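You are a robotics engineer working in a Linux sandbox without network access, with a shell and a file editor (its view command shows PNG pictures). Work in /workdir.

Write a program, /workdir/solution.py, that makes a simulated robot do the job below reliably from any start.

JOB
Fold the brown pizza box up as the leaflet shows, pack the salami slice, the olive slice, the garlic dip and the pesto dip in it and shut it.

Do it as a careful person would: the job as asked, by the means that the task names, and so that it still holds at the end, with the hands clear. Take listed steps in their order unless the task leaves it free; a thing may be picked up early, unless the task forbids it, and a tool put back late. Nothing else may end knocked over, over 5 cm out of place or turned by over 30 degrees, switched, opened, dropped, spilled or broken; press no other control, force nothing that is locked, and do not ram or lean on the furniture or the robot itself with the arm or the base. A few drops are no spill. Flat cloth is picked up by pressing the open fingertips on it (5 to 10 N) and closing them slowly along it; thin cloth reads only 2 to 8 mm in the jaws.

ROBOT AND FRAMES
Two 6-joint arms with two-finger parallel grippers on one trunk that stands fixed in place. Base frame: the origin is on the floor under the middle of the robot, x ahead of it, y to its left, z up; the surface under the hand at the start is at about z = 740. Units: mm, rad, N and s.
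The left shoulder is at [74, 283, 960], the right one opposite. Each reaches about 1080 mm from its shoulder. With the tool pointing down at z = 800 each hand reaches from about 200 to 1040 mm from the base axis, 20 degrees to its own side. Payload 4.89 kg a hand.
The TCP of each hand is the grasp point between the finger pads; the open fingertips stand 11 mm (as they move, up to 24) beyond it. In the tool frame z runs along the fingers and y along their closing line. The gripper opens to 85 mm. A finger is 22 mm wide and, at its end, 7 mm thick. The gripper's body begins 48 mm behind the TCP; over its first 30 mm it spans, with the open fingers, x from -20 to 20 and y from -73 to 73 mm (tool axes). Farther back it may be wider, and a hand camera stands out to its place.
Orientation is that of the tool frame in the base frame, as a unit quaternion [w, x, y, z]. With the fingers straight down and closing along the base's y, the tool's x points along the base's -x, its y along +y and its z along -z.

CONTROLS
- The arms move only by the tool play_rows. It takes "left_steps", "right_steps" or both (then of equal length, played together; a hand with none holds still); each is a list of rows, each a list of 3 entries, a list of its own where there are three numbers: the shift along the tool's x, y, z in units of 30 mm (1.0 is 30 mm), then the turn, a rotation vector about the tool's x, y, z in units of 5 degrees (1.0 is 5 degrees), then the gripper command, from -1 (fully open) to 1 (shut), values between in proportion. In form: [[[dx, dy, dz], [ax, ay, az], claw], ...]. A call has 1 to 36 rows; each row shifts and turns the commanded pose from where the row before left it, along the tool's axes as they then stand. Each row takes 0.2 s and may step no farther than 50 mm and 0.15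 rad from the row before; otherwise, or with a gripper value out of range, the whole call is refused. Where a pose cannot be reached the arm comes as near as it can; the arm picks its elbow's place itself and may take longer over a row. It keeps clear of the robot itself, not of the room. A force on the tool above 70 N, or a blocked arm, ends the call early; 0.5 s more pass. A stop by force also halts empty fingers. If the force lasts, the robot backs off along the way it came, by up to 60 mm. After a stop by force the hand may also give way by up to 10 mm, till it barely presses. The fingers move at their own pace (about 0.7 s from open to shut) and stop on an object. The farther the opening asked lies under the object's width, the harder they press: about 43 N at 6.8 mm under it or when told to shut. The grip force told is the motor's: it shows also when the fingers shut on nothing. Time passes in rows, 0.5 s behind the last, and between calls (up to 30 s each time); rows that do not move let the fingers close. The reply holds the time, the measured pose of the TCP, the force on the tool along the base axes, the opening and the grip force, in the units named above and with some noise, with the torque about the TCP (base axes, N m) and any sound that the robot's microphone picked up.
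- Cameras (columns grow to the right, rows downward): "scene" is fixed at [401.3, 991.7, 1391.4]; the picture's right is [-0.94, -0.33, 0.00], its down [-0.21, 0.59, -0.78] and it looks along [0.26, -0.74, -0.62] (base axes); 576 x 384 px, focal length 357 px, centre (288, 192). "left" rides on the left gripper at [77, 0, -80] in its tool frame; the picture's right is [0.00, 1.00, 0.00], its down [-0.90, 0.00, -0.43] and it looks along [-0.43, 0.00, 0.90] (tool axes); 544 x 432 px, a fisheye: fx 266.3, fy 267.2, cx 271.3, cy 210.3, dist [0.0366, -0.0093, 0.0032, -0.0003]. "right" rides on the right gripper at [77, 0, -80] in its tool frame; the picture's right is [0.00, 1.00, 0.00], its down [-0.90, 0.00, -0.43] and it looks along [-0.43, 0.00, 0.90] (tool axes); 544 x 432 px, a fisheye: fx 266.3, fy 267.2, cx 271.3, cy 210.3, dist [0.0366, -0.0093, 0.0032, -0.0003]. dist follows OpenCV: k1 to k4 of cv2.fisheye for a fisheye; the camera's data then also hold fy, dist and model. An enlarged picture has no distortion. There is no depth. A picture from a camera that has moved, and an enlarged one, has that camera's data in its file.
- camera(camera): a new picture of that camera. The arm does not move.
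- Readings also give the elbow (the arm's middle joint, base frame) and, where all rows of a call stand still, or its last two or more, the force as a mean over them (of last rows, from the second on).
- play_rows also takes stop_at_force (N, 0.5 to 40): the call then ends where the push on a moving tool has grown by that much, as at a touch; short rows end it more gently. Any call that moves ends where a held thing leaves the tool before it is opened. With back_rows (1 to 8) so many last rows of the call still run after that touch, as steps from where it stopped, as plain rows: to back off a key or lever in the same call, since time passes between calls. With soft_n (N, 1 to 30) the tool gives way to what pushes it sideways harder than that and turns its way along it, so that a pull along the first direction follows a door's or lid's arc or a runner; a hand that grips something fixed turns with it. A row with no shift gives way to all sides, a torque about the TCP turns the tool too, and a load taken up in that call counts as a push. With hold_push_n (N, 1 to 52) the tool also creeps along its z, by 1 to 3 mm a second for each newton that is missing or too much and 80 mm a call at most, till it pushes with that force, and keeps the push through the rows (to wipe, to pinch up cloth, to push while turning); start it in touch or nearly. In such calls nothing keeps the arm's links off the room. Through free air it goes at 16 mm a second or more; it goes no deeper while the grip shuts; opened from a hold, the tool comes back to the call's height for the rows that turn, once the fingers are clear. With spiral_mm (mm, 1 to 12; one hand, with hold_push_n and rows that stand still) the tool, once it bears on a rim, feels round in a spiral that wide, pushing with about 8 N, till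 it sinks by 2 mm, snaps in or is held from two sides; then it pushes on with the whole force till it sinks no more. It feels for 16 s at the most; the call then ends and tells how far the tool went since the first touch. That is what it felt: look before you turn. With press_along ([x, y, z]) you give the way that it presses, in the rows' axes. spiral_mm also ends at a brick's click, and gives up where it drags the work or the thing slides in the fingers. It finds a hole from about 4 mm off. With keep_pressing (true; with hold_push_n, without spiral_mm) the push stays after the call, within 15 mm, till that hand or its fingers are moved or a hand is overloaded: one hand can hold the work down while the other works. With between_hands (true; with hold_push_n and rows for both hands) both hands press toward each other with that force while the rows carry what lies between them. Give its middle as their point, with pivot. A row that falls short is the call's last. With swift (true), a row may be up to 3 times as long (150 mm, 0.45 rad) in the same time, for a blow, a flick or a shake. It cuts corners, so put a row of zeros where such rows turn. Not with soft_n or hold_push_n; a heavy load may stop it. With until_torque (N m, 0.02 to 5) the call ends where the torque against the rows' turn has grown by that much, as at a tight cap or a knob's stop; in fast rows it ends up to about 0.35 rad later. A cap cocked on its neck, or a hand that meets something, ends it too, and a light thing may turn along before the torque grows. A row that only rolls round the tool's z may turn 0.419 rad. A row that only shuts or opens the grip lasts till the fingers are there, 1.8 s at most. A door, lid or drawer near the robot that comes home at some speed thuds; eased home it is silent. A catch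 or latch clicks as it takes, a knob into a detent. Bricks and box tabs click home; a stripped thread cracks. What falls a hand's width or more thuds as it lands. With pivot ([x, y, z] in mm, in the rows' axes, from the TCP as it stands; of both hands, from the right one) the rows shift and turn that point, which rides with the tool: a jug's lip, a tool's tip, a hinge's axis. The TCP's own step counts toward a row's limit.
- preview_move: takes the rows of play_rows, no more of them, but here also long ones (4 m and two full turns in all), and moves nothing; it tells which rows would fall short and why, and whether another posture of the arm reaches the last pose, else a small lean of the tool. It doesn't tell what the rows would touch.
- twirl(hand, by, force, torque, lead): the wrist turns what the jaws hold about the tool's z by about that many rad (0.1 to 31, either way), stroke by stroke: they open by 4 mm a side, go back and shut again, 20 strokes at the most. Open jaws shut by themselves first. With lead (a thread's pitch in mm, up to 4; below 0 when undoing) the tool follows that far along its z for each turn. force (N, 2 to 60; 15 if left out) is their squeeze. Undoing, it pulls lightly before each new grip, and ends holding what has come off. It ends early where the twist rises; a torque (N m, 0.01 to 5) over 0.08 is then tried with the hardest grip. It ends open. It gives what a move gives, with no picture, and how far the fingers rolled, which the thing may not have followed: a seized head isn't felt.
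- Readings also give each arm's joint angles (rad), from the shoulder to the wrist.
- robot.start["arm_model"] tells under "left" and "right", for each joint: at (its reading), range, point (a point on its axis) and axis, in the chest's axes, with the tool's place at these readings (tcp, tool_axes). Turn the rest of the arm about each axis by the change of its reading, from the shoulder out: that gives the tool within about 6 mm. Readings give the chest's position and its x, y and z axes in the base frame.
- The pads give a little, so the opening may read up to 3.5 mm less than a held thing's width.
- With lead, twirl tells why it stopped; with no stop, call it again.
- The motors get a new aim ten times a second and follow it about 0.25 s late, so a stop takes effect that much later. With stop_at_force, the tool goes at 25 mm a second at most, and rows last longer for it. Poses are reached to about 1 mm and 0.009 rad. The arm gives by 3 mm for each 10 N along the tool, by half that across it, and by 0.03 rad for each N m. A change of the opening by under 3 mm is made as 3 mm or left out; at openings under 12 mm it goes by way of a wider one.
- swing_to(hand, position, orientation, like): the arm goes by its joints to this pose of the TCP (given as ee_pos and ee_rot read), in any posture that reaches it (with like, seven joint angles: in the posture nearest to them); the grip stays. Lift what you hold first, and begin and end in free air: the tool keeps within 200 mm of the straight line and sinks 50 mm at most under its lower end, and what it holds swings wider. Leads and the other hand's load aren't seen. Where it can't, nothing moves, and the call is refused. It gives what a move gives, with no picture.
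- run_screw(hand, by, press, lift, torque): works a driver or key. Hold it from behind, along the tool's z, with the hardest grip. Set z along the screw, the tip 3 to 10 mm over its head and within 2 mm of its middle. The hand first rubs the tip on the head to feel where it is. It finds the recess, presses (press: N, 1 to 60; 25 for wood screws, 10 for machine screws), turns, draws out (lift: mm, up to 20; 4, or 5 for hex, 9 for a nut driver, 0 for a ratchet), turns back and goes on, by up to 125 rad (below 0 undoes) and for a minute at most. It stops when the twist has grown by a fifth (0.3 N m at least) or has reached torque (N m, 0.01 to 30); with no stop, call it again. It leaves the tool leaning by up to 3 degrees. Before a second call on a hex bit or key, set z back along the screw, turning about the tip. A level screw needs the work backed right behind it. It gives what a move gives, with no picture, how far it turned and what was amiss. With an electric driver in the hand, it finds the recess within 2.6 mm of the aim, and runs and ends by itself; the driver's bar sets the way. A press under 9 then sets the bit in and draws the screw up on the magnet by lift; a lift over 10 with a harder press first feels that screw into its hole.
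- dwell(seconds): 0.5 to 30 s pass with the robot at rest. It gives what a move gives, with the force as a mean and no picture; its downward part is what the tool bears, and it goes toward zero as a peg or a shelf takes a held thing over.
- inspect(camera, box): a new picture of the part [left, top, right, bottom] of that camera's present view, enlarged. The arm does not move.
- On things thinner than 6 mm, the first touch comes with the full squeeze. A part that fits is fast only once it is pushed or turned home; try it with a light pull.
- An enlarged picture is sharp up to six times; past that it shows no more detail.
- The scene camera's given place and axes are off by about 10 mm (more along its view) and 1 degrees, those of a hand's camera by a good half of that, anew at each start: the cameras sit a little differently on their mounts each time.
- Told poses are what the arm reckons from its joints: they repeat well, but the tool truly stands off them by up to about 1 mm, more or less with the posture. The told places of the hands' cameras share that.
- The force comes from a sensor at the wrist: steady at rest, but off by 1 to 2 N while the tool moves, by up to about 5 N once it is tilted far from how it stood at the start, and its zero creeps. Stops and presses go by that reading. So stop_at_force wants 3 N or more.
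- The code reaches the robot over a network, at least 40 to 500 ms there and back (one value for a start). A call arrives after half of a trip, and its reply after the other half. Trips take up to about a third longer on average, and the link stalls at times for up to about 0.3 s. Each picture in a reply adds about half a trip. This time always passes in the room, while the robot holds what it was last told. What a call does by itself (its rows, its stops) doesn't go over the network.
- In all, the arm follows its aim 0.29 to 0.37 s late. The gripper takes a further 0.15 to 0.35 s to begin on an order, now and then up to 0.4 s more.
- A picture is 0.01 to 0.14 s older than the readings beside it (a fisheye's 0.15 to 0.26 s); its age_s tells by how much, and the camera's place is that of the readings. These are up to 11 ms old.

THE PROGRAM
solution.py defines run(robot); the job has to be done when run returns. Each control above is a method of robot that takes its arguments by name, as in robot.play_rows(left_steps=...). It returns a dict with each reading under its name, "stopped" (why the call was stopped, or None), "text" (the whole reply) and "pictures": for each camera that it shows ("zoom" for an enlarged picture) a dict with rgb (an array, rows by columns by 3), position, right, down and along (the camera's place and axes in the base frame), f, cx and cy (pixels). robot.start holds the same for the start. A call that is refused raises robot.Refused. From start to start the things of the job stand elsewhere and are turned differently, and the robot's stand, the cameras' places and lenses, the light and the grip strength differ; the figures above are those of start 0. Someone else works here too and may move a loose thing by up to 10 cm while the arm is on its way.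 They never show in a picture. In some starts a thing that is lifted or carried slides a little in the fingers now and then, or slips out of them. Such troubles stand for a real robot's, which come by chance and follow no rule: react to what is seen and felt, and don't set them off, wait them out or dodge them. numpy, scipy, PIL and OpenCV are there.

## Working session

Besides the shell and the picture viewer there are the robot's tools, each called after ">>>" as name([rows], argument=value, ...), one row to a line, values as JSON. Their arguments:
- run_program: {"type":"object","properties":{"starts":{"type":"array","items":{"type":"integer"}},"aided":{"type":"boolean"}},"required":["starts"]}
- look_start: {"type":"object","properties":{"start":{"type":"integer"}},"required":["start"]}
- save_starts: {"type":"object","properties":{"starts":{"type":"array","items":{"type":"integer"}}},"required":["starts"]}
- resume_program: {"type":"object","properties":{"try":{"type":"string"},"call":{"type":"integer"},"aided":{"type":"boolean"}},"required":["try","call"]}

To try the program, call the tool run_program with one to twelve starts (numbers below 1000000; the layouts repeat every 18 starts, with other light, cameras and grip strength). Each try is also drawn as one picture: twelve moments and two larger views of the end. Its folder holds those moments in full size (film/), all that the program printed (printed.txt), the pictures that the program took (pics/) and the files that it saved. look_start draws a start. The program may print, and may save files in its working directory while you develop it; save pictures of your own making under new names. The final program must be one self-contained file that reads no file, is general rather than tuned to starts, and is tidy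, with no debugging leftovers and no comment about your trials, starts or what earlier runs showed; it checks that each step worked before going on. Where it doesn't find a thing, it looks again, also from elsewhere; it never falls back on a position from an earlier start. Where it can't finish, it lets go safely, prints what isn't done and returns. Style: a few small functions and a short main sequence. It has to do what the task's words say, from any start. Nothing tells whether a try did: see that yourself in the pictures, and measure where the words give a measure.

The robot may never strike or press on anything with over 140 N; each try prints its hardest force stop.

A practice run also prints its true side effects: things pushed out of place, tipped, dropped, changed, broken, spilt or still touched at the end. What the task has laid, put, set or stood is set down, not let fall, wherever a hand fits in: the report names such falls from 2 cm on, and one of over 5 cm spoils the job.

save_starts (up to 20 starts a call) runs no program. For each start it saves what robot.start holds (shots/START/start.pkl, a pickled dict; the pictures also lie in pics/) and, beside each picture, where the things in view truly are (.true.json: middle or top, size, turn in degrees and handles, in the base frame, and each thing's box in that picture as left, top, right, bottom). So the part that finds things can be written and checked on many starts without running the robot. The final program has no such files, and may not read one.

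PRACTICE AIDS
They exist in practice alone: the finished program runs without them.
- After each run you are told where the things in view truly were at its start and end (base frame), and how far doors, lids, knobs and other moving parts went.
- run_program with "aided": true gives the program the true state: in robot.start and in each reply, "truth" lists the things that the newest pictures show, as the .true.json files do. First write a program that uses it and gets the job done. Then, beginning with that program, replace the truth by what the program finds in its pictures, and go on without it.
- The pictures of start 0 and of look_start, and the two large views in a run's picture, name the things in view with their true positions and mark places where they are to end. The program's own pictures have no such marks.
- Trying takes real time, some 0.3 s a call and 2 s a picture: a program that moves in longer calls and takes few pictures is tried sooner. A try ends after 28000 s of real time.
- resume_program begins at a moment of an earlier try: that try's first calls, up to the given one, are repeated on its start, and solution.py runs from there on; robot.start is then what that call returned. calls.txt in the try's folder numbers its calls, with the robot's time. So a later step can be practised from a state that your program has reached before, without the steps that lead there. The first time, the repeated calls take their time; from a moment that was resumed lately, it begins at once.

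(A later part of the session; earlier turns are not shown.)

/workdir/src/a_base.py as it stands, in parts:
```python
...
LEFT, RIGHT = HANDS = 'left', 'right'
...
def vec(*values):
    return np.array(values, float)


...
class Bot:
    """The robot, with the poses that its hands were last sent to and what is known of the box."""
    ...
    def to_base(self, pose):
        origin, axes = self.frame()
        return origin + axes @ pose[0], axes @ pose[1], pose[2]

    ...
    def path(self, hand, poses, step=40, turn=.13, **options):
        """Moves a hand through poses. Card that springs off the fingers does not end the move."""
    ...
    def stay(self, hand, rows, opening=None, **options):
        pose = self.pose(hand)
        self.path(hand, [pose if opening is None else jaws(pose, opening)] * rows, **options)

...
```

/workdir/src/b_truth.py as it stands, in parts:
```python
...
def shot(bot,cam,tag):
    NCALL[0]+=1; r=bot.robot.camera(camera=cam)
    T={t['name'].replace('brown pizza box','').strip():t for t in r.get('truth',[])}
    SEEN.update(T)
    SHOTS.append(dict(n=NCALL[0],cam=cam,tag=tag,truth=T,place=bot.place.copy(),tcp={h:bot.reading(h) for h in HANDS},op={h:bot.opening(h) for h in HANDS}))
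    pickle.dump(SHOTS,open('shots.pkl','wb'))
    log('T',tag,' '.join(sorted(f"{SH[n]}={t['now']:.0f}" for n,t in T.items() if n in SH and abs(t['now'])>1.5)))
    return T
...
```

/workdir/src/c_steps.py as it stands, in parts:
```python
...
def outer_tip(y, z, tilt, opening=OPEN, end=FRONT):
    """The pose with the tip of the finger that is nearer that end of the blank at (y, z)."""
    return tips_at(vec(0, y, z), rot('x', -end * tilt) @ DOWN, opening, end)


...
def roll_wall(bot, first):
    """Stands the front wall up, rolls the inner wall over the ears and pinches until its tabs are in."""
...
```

```bash
cd /workdir && grep -B3 "crease_wall_top" runs/048_start18/log.txt | head -5 | cut -c1-150; cat > src/exp.py <<'E'

def both(bot,tag):
    for c in (RIGHT,): T=shot(bot,c,tag)
def run(robot):
    bot=Bot(robot); bot.gap[LEFT]=50; bot.place=vec(PLACE)
    bot.aim[RIGHT]=bot.to_base(outer_tip(-130,40,10))[:2]
    both(bot,'')
    for p in [(-138,37.5,8),(-146,35,6),(-149.5,27.5,5),(-153,20,4),(-153,10,4),(-153,-1,4),(-147,-1,4),(-142.5,-1,4)]:
        bot.path(RIGHT,[outer_tip(*p)],step=10); both(bot,str(p))
E
P=$(grep -B3 "crease_wall_top" runs/048_start18/log.txt | grep " at " | head -1 | sed 's/.*(\(.*\))/\1/; s/ /,/g'); echo $P; sed -i "s/PLACE/$P/" src/exp.py; cat src/a_base.py src/b_truth.py src/c_steps.py src/exp.py > solution.py
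```

```text
81 look r (10.2 -139.8 200.1) d (0.2 0.2 0.1) F (0.8 -0.6 0.3) op 85.1 | (-3.5 -4.1 44.2) 
82 T ear1 LFE=87 LS=84 RFE=83 RS=80
82    at (611.5 263.3 0.7)
83 crease_wall_top r (0.3 -164.4 21.2) d (0.3 -0.0 0.5) F (0.3 -0.3 0.7) op 85.1 | (-3.8 -3.3 43.8) 
84 crease_wall_top r (0.4 -163.6 14.2) d (0.0 0.0 0.0) F (0.2 -1.6 2.1) op 85.1 | (-3.7 -3.2 43.8) TOUCH
611.5,263.3,0.7
```

>>> resume_program(try="048_start18", call=85, aided=true)

```text
start 18: the program ran to its end; ended at 237 s after 17 calls; force stops 0; side effects: pizza box is still touched; pizza box roll is still touched; pizza box inner is still touched; picture: runs/051_start18/film.png
truly, at the start (base frame, mm): brown pizza box middle [662.0, 275.0, 741.0], turned 18.0 degrees; salami slice middle [921.0, -108.0, 760.0], turned 73.0 degrees; brown pizza box inside top [662.0, 276.0, 743.0], turned 18.0 degrees; olive slice middle [843.0, -83.0, 760.0], turned 73.0 degrees; garlic dip middle [753.0, -92.0, 763.0], turned 73.0 degrees; pesto dip middle [736.0, -13.0, 763.0], turned 73.0 degrees; pump piston middle [698.0, -280.0, 754.0], turned -90.0 degrees; pump spring middle [628.0, -325.0, 753.0], turned -90.0 degrees; soap valve middle [598.0, -255.0, 752.0], turned -90.0 degrees; leaflet middle [887.0, -440.0, 873.0], turned -90.0 degrees; bristle head middle [528.0, -325.0, 759.0], turned -90.0 degrees; brown pizza box left back ear middle [515.0, 355.0, 741.0], turned to 0.0 degrees (shut 90.0, open 0.0); brush stand middle [608.0, -440.0, 751.0], turned -90.0 degrees; brown pizza box left side middle [551.0, 239.0, 741.0], turned to 0.0 degrees (shut 90.0, open 0.0); brown pizza box back wall middle [625.0, 391.0, 741.0], turned to -0.0 degrees (shut 90.0, open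 0.0); serving board middle [825.0, -78.0, 745.0], turned 73.0 degrees
truly, at the end (base frame, mm): brown pizza box middle [612.0, 264.0, 741.0], turned 1.0 degrees; salami slice middle [921.0, -108.0, 760.0], turned 73.0 degrees; brown pizza box inside top [612.0, 266.0, 743.0], turned 1.0 degrees; olive slice middle [843.0, -83.0, 760.0], turned 73.0 degrees; garlic dip middle [753.0, -92.0, 763.0], turned 73.0 degrees; pesto dip middle [736.0, -13.0, 763.0], turned 73.0 degrees; brown pizza box front wall middle [614.0, 143.0, 741.0], turned to -0.1 degrees (shut 90.0, open 0.0); brown pizza box wall top middle [614.0, 118.0, 745.0], turned to 85.3 degrees (shut 90.0, open 0.0); brown pizza box inner wall middle [614.0, 120.0, 773.0], turned to 11.3 degrees (shut 90.0, open 0.0); brown pizza box left front ear middle [548.0, 169.0, 770.0], turned to 87.4 degrees (shut 90.0, open 0.0); brown pizza box back wall middle [610.0, 386.0, 742.0], turned to 0.4 degrees (shut 90.0, open 0.0); brown pizza box right front ear middle [681.0, 168.0, 771.0], turned to 82.7 degrees (shut 90.0, open 0.0); brown pizza box left side middle [518.0, 263.0, 766.0], turned to 83.4 degrees (shut 90.0, open 0.0); brown pizza box left back ear middle [516.0, 384.0, 766.0], turned to -0.4 degrees (shut 90.0, open 0.0); brown pizza box right side middle [708.0, 266.0, 766.0], turned to 79.6 degrees (shut 90.0, open 0.0); brown pizza box right back ear middle [707.0, 387.0, 766.0], turned to -0.4 degrees (shut 90.0, open 0.0)
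truly, parts that move: brown pizza box left back ear turns from 90 (shut) to 0 (open) degrees: 0 at the start, -0.4 to 0 on the way, -0.4 at the end; brown pizza box left side turns from 90 (shut) to 0 (open) degrees: 0 at the start, 0 to 83.5 on the way, 83.4 at the end; brown pizza box back wall turns from 90 (shut) to 0 (open) degrees: -0 at the start, -0 to 0.4 on the way, 0.4 at the end; brown pizza box inner wall turns from 90 (shut) to 0 (open) degrees: 8.2 at the start, 8.1 to 15.5 on the way, 11.3 at the end; brown pizza box wall top turns from 90 (shut) to 0 (open) degrees: 30.6 at the start, 30.6 to 85.3 on the way, 85.3 at the end; brown pizza box front wall turns from 90 (shut) to 0 (open) degrees: 45.6 at the start, -0.2 to 45.8 on the way, -0.1 at the end; brown pizza box left front ear turns from 90 (shut) to 0 (open) degrees: 87.4 at the start, 87.4 to 87.4 on the way, 87.4 at the end; brown pizza box right front ear turns from 90 (shut) to 0 (open) degrees: 82.7 at the start, 82.7 to 82.7 on the way, 82.7 at the end
```

```bash
cd /workdir && cut -c1-140 runs/051_start18/log.txt
```

```text
1 T  FW=46 IW=8 LFE=87 LS=84 RFE=83 RS=80 WT=31
2 run r (0.7 -98.0 56.4) d (0.7 -0.6 2.3) F (0.8 -3.8 3.6) op 85.1 | (-3.5 0.2 43.2) 
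3 T (-138, 37.5, 8) FW=39 IW=12 LFE=87 LS=84 RFE=83 RS=80 WT=33
4 run r (0.2 -105.7 52.1) d (0.2 -0.8 1.9) F (0.7 -2.3 2.5) op 85.1 | (-3.5 0.3 43.2) 
5 T (-146, 35, 6) FW=36 IW=12 LFE=87 LS=84 RFE=83 RS=80 WT=31
6 run r (0.2 -109.9 43.8) d (0.2 -1.8 1.8) F (0.6 -4.3 4.8) op 85.8 | (-3.3 0.2 43.0) 
7 T (-149.5, 27.5, 5) FW=27 IW=15 LFE=87 LS=84 RFE=83 RS=80 WT=38
8 run r (0.2 -112.4 35.9) d (0.2 -1.1 2.2) F (1.5 -4.7 5.6) op 86.4 | (-3.5 0.3 43.2) 
9 T (-153, 20, 4) FW=18 IW=16 LFE=87 LS=84 RFE=83 RS=80 WT=46
10 run r (0.2 -112.4 26.1) d (0.2 -1.1 2.4) F (1.1 -4.3 4.9) op 86.4 | (-3.3 0.3 43.0) 
11 T (-153, 10, 4) FW=6 IW=16 LFE=87 LS=84 RFE=83 RS=80 WT=61
12 run r (0.3 -112.4 20.0) d (0.3 -1.1 7.3) F (-1.6 -6.1 15.8) op 86.7 | (-2.8 0.5 42.5) 
13 T (-153, -1, 4) IW=15 LFE=87 LS=83 RFE=83 RS=80 WT=68
14 run r (0.7 -107.0 21.0) d (0.7 -1.7 8.3) F (-1.9 -7.0 17.8) op 85.8 | (-3.7 0.4 44.5) 
15 T (-147, -1, 4) IW=15 LFE=87 LS=83 RFE=83 RS=80 WT=75
16 run r (0.4 -105.2 15.3) d (0.4 -4.4 2.6) F (-0.8 -11.7 7.7) op 85.8 | (-4.1 1.0 45.0) 
17 T (-142.5, -1, 4) IW=11 LFE=87 LS=83 RFE=83 RS=80 WT=85
```

```bash
cd /workdir && cat > src/exp.py <<'E'

def both(bot,tag):
    for c in (RIGHT,): T=shot(bot,c,tag)
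def run(robot):
    bot=Bot(robot); bot.gap[LEFT]=50; bot.place=vec(611.5,263.3,0.7); floor=14.2-14.2-1.7
    floor=12.7-outer_tip(-142.5,0,4)[0][2]
    bot.aim[RIGHT]=bot.to_base(outer_tip(-142.5,floor,4))[:2]; bot.gap[RIGHT]=85
    both(bot,'')
    bot.stay(RIGHT,2); both(bot,'')
    for p in [(-143.5,floor,5,75),(-143.5,floor,6,65),(-143.5,floor,7,55),(-142.5,floor,7,55)]:
        bot.path(RIGHT,[outer_tip(*p)],step=2); both(bot,str(p))
    bot.path(RIGHT,[outer_tip(-143.5,floor,4),outer_tip(-142.5,floor,4)],step=2); both(bot,'open')
    roll_wall(bot,0); both(bot,'rolled')
E
cat src/a_base.py src/b_truth.py src/c_steps.py src/exp.py > solution.py
```

```text
(no output)
```

>>> resume_program(try="048_start18", call=86, aided=true)

```text
start 18: the program ran to its end; ended at 272 s after 22 calls; force stops 0; side effects: pizza box is still touched; picture: runs/052_start18/film.png
truly, at the start (base frame, mm): brown pizza box middle [662.0, 275.0, 741.0], turned 18.0 degrees; salami slice middle [921.0, -108.0, 760.0], turned 73.0 degrees; brown pizza box inside top [662.0, 276.0, 743.0], turned 18.0 degrees; olive slice middle [843.0, -83.0, 760.0], turned 73.0 degrees; garlic dip middle [753.0, -92.0, 763.0], turned 73.0 degrees; pesto dip middle [736.0, -13.0, 763.0], turned 73.0 degrees; pump piston middle [698.0, -280.0, 754.0], turned -90.0 degrees; pump spring middle [628.0, -325.0, 753.0], turned -90.0 degrees; soap valve middle [598.0, -255.0, 752.0], turned -90.0 degrees; leaflet middle [887.0, -440.0, 873.0], turned -90.0 degrees; bristle head middle [528.0, -325.0, 759.0], turned -90.0 degrees; brown pizza box left back ear middle [515.0, 355.0, 741.0], turned to 0.0 degrees (shut 90.0, open 0.0); brush stand middle [608.0, -440.0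, 751.0], turned -90.0 degrees; brown pizza box left side middle [551.0, 239.0, 741.0], turned to 0.0 degrees (shut 90.0, open 0.0); brown pizza box back wall middle [625.0, 391.0, 741.0], turned to -0.0 degrees (shut 90.0, open 0.0); serving board middle [825.0, -78.0, 745.0], turned 73.0 degrees
truly, at the end (base frame, mm): brown pizza box middle [612.0, 264.0, 741.0], turned 1.0 degrees; salami slice middle [921.0, -108.0, 760.0], turned 73.0 degrees; brown pizza box inside top [612.0, 266.0, 743.0], turned 1.0 degrees; olive slice middle [843.0, -83.0, 760.0], turned 73.0 degrees; garlic dip middle [753.0, -92.0, 763.0], turned 73.0 degrees; pesto dip middle [736.0, -13.0, 763.0], turned 73.0 degrees; brown pizza box wall top middle [614.0, 171.0, 792.0], turned to 76.1 degrees (shut 90.0, open 0.0); brown pizza box back wall middle [611.0, 386.0, 742.0], turned to 0.5 degrees (shut 90.0, open 0.0); brown pizza box inner wall middle [613.0, 174.0, 768.0], turned to 102.8 degrees (shut 90.0, open 0.0); brown pizza box front wall middle [614.0, 167.0, 767.0], turned to 89.6 degrees (shut 90.0, open 0.0); brown pizza box left front ear middle [551.0, 170.0, 767.0], turned to 89.6 degrees (shut 90.0, open 0.0); brown pizza box right front ear middle [676.0, 171.0, 767.0], turned to 89.6 degrees (shut 90.0, open 0.0); brown pizza box left side middle [520.0, 263.0, 767.0], turned to 88.6 degrees (shut 90.0, open 0.0); brown pizza box right side middle [705.0, 265.0, 767.0], turned to 88.5 degrees (shut 90.0, open 0.0); brown pizza box left back ear middle [519.0, 384.0, 766.0], turned to -0.4 degrees (shut 90.0, open 0.0); brown pizza box right back ear middle [703.0, 386.0, 766.0], turned to -0.4 degrees (shut 90.0, open 0.0)
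truly, parts that move: brown pizza box left back ear turns from 90 (shut) to 0 (open) degrees: 0 at the start, -0.4 to 0 on the way, -0.4 at the end; brown pizza box left side turns from 90 (shut) to 0 (open) degrees: 0 at the start, 0 to 90 on the way, 88.6 at the end; brown pizza box back wall turns from 90 (shut) to 0 (open) degrees: -0 at the start, -0 to 0.5 on the way, 0.5 at the end; brown pizza box inner wall turns from 90 (shut) to 0 (open) degrees: 8.2 at the start, 4 to 108.7 on the way, 102.8 at the end; brown pizza box wall top turns from 90 (shut) to 0 (open) degrees: 30.6 at the start, 30.6 to 97.3 on the way, 76.1 at the end; brown pizza box front wall turns from 90 (shut) to 0 (open) degrees: 45.6 at the start, -0.2 to 89.9 on the way, 89.6 at the end; brown pizza box left front ear turns from 90 (shut) to 0 (open) degrees: 87.4 at the start, 87.4 to 89.6 on the way, 89.6 at the end; brown pizza box right front ear turns from 90 (shut) to 0 (open) degrees: 82.7 at the start, 82.7 to 89.6 on the way, 89.6 at the end
```

```bash
cd /workdir && cut -c1-140 runs/052_start18/log.txt
```

```text
1 T  IW=7 LFE=87 LS=84 RFE=83 RS=80 WT=85
2 run r (0.7 -105.0 17.4) d (0.7 -4.2 4.7) F (0.7 -14.2 10.7) op 85.8 | (-4.0 1.1 45.1) 
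3 T  IW=6 LFE=87 LS=84 RFE=83 RS=80 WT=88
4 run r (0.5 -110.0 18.4) d (0.5 -2.6 1.6) F (0.7 -8.1 4.5) op 76.8 | (-4.2 0.8 45.6) 
5 T (-143.5, np.float64(-1.0394991282368284), 5, 75) IW=8 LFE=87 LS=84 RFE=83 RS=80 WT=86
6 run r (0.4 -115.6 21.1) d (0.4 -2.6 1.1) F (0.2 -9.7 2.3) op 66.6 | (-3.9 0.9 45.3) 
7 T (-143.5, np.float64(-1.0394991282368284), 6, 65) IW=8 LFE=87 LS=83 RFE=83 RS=80 WT=83
8 run r (0.5 -121.3 23.4) d (0.5 -2.7 1.1) F (0.1 -8.8 4.0) op 56.3 | (-4.0 1.1 45.3) 
9 T (-143.5, np.float64(-1.0394991282368284), 7, 55) IW=6 LFE=87 LS=83 RFE=83 RS=80 WT=82
10 run r (0.5 -121.0 23.4) d (0.5 -3.4 1.1) F (-0.4 -11.4 3.7) op 57.0 | (-4.0 1.4 45.2) 
11 T (-142.5, np.float64(-1.0394991282368284), 7, 55) IW=6 LFE=87 LS=83 RFE=83 RS=80 WT=82
12 run r (0.4 -104.8 15.0) d (0.4 -4.0 2.3) F (-2.2 -14.4 6.4) op 84.8 | (-3.6 1.7 44.8) 
13 T open IW=10 LFE=87 LS=83 RFE=83 RS=80 WT=87
14 roll_wall r (0.1 -93.0 80.5) d (0.1 -1.4 0.3) F (-1.7 -2.9 -2.3) op 83.5 | (-4.1 1.8 45.4) 
15 roll_wall r (-0.1 -85.7 55.6) d (0.0 0.0 0.0) F (1.5 0.6 3.0) op 25.3 | (-3.8 1.3 45.7) stopped in row 36 (right hand): the held thing le
16 roll_wall r (-0.2 -87.1 52.9) d (-0.2 -0.1 2.6) F (0.9 1.8 6.5) op 25.0 | (-4.0 1.5 45.5) 
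17 roll_wall r (-0.5 -86.3 39.1) d (-0.5 1.2 1.7) F (2.0 5.1 4.6) op 22.7 | (-3.7 1.0 45.4) 
18 roll_wall r (-0.6 -90.2 40.1) d (-0.6 2.3 -1.6) F (1.0 9.1 0.1) op 16.3 | (-3.2 -1.0 45.8) 
19 roll_wall r (-0.5 -93.2 40.6) d (-0.5 -0.2 -0.9) F (-0.6 2.7 1.0) op 9.3 | (-3.3 -1.3 45.7) 
19 NOTE pinch 9.3
20 draw_tabs_down r (-0.4 -93.1 40.5) d (-0.4 -0.1 7.0) F (-4.0 -1.9 17.0) op 9.3 | (-2.8 -0.9 44.6) 
21 draw_tabs_down r (0.6 -93.9 96.9) d (0.6 -0.9 -0.8) F (0.6 -1.1 0.0) op 40.3 | (-3.2 -0.9 45.7) 
22 T rolled FW=90 IW=103 LFE=90 LS=89 RFE=90 RS=88 WT=76
```

```bash
cd /workdir; ls; ls src dev; wc -l src/*; cat src/a_base.py
```

```text
dev
pics
runs
shots
solution.py
src
start0
dev:
cam.py
data.py
exp.py
exp15.py
fake.py
ik.py
k1.py
lib0.py
lib1.py
lib2.py
lib2_039.py
m.png
m2.png
mont.py
r2.py
r3.py
r4.py
r5.py
r6.py
reach.py
sheet.py
sheet_left0.png
sheet_left1.png
sheet_right0.png
sheet_right1.png
sheet_scene0.png
sheet_scene1.png
tab.py

src:
a_base.py
b_truth.py
c_steps.py
exp.py
  195 src/a_base.py
   83 src/b_truth.py
  442 src/c_steps.py
   13 src/exp.py
  733 total
"""Folds the pizza box as its leaflet shows, packs the slices and the dips into it and shuts it.

Lengths are in mm and angles in degrees. Most poses are given in the box's frame: its origin is on
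the table under the middle of the base, X points away from the robot, Y toward the lid and Z up.
A pose is (TCP, tool axes, opening of the jaws).
"""
import re

import cv2
import numpy as np
from scipy.optimize import least_squares
from scipy.spatial.transform import Rotation

LEFT, RIGHT = HANDS = 'left', 'right'
NEAR, FAR = FRONT, BACK = -1, 1
TABLE_Z = 740.
OPEN = 85.
DOWN = np.diag([-1., 1., -1.])


class Unfinished(Exception):
    """A step has not worked and cannot be put right."""


# ---------------------------------------------------------------- geometry

def vec(*values):
    return np.array(values, float)


def sin(angle):
    return np.sin(np.radians(angle))


def cos(angle):
    return np.cos(np.radians(angle))


def rot(axis, angle):
    return Rotation.from_euler(axis, angle, degrees=True).as_matrix()


def tool_axes(x, z):
    return np.column_stack([x, np.cross(z, x), z])


def tip_length(opening):
    """How far the fingertips stand beyond the TCP."""
    return np.sqrt(57 ** 2 - (opening / 2 - 5.2) ** 2) - 32.3


def tips_at(point, axes, opening, finger=0):
    """The pose that puts the middle between the fingertips, or one finger's inner edge, at a point."""
    return point - axes @ vec(0, finger * opening / 2, tip_length(opening)), axes, opening


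def moved(pose, x=0, y=0, z=0):
    return pose[0] + vec(x, y, z), pose[1], pose[2]


def drawn_back(pose, distance):
    return pose[0] - pose[1][:, 2] * distance, pose[1], pose[2]


def jaws(pose, opening):
    return pose[0], pose[1], opening


# ---------------------------------------------------------------- the arms

class Bot:
    """The robot, with the poses that its hands were last sent to and what is known of the box."""

    def __init__(self, robot):
        self.robot, self.last = robot, robot.start
        self.place = np.zeros(3)                        # x, y and yaw of the box
        self.folds = {}                                 # angles of the panels that are not flat
        self.mount = {hand: np.zeros(6) for hand in HANDS}
        self.aim = {hand: self.reading(hand) for hand in HANDS}
        self.gap = {hand: min(OPEN, self.opening(hand)) for hand in HANDS}

    def opening(self, hand):
        return self.last[hand + '_opening']

    def reading(self, hand):
        w, x, y, z = self.last[hand + '_ee_rot']
        return vec(*self.last[hand + '_ee_pos']), Rotation.from_quat([x, y, z, w]).as_matrix()

    def frame(self):
        return vec(*self.place[:2], TABLE_Z), rot('z', self.place[2])

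    def to_base(self, pose):
        origin, axes = self.frame()
        return origin + axes @ pose[0], axes @ pose[1], pose[2]

    def to_box(self, pose):
        origin, axes = self.frame()
        return axes.T @ (pose[0] - origin), axes.T @ pose[1], pose[2]

    def pose(self, hand):
        return self.to_box((*self.aim[hand], self.gap[hand]))

    def force(self, hand):
        return self.frame()[1].T @ vec(*self.last[hand + '_contact_force'])

    def rows(self, hand, poses, step, turn):
        """Cuts a path into rows; each comes with the pose, in the base frame, at which it ends."""
        (p0, r0), w0, rows = self.aim[hand], self.gap[hand], []
        for p1, r1, w1 in map(self.to_base, poses):
            twist = Rotation.from_matrix(r0.T @ r1).as_rotvec()
            n = int(np.ceil(max(1, np.linalg.norm(p1 - p0) / step, np.linalg.norm(twist) / turn)))
            axes = [r0 @ Rotation.from_rotvec(twist * i / n).as_matrix() for i in range(n + 1)]
            for i in range(1, n + 1):
                gap = float(np.clip(w0 + (w1 - w0) * i / n, 0, OPEN))
                row = [(axes[i - 1].T @ (p1 - p0) / n / 30).tolist(),
                       (np.degrees(twist) / n / 5).tolist(), 1 - 2 * gap / OPEN]
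                rows.append((row, (p0 + (p1 - p0) * i / n, axes[i], gap)))
            p0, r0, w0 = p1, r1, w1
        return rows

    def play(self, rows, **options):
        """Plays one call of rows for each hand in rows; returns how many were left out by a stop."""
        self.last = self.robot.play_rows(
            **{hand + '_steps': [row for row, _ in rows[hand]] for hand in rows}, **options)
        text, left_out = self.last['text'], 0
        stop = re.search(r'stopped in row (\d+)', text)
        for hand, steps in rows.items():
            left_out = max(0, len(steps) - int(stop[1]) + 1) if stop else 0
            p, axes, self.gap[hand] = steps[-max(1, left_out)][1]
            self.aim[hand] = self.reading(hand) if 'out of reach' in text else (p, axes)
        if self.last['stopped']:
            self.aim = {hand: self.reading(hand) for hand in HANDS}
            if 'passed its limit' in text or 'blocked' in text:
                raise Unfinished('an arm ran into something')
        return left_out

    def path(self, hand, poses, step=40, turn=.13, **options):
        """Moves a hand through poses. Card that springs off the fingers does not end the move."""
        rows = self.rows(hand, poses, step, turn)
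        for first in range(0, len(rows), 36):
            call = rows[first:first + 36]
            left_out = self.play({hand: call}, **options)
            if 'held thing left' in self.last['text']:
                rest = rows[first + len(call) - max(1, left_out):]
                return self.path(hand, [self.to_box(pose) for _, pose in rest], 48, .148, **options)
            if self.last['stopped']:
                return

    def go(self, hand, *poses):
        """Moves a hand through free air and goes on from where it has truly arrived."""
        self.path(hand, poses)
        (p, axes), (aim_p, aim_axes) = self.reading(hand), self.aim[hand]
        if np.linalg.norm(p - aim_p) > 12:
            raise Unfinished(f'the {hand} hand does not reach far enough')
        askew = Rotation.from_matrix(aim_axes.T @ axes).magnitude() > .01
        self.aim[hand] = p, axes if askew else aim_axes

    def touch(self, hand, depth, force):
        """Lowers a hand until it touches; returns whether it did."""
        self.path(hand, [moved(self.pose(hand), z=-depth)], stop_at_force=force)
        return bool(self.last['stopped'])

    def stay(self, hand, rows, opening=None, **options):
        pose = self.pose(hand)
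        self.path(hand, [pose if opening is None else jaws(pose, opening)] * rows, **options)

    def dwell(self, seconds):
        self.last = self.robot.dwell(seconds=seconds)

    def rise(self, hand, height):
        """Takes a hand straight up, off whatever it presses on."""
        self.path(hand, [moved(self.pose(hand), z=40)])
        self.aim[hand] = self.reading(hand)[0], self.aim[hand][1]
        pose = self.pose(hand)
        self.go(hand, moved(pose, z=max(0, height - pose[0][2])))


def toward(hand):
    return 1 if hand == LEFT else -1


def park(bot, hand):
    bot.rise(hand, 170)
    bot.go(hand, (vec(-80, 230 * toward(hand), 200), *bot.pose(hand)[1:]))


def hold(bot, hand, y, opening):
    """Pins the base to the table with two spread fingertips, leaning away from the other hand."""
    axes = rot('x', -25 * toward(hand)) @ rot('z', -90 * toward(hand)) @ DOWN
    pose = tips_at(vec(0, y, 3), axes, opening)
    bot.go(hand, moved(pose, z=100), moved(pose, z=9))
    if not bot.touch(hand, 20, 5):
        raise Unfinished('the base is not where it was seen')
    bot.stay(hand, 5, hold_push_n=45, keep_pressing=True, press_along=(axes.T @ vec(0, 0, -1)).tolist())
```

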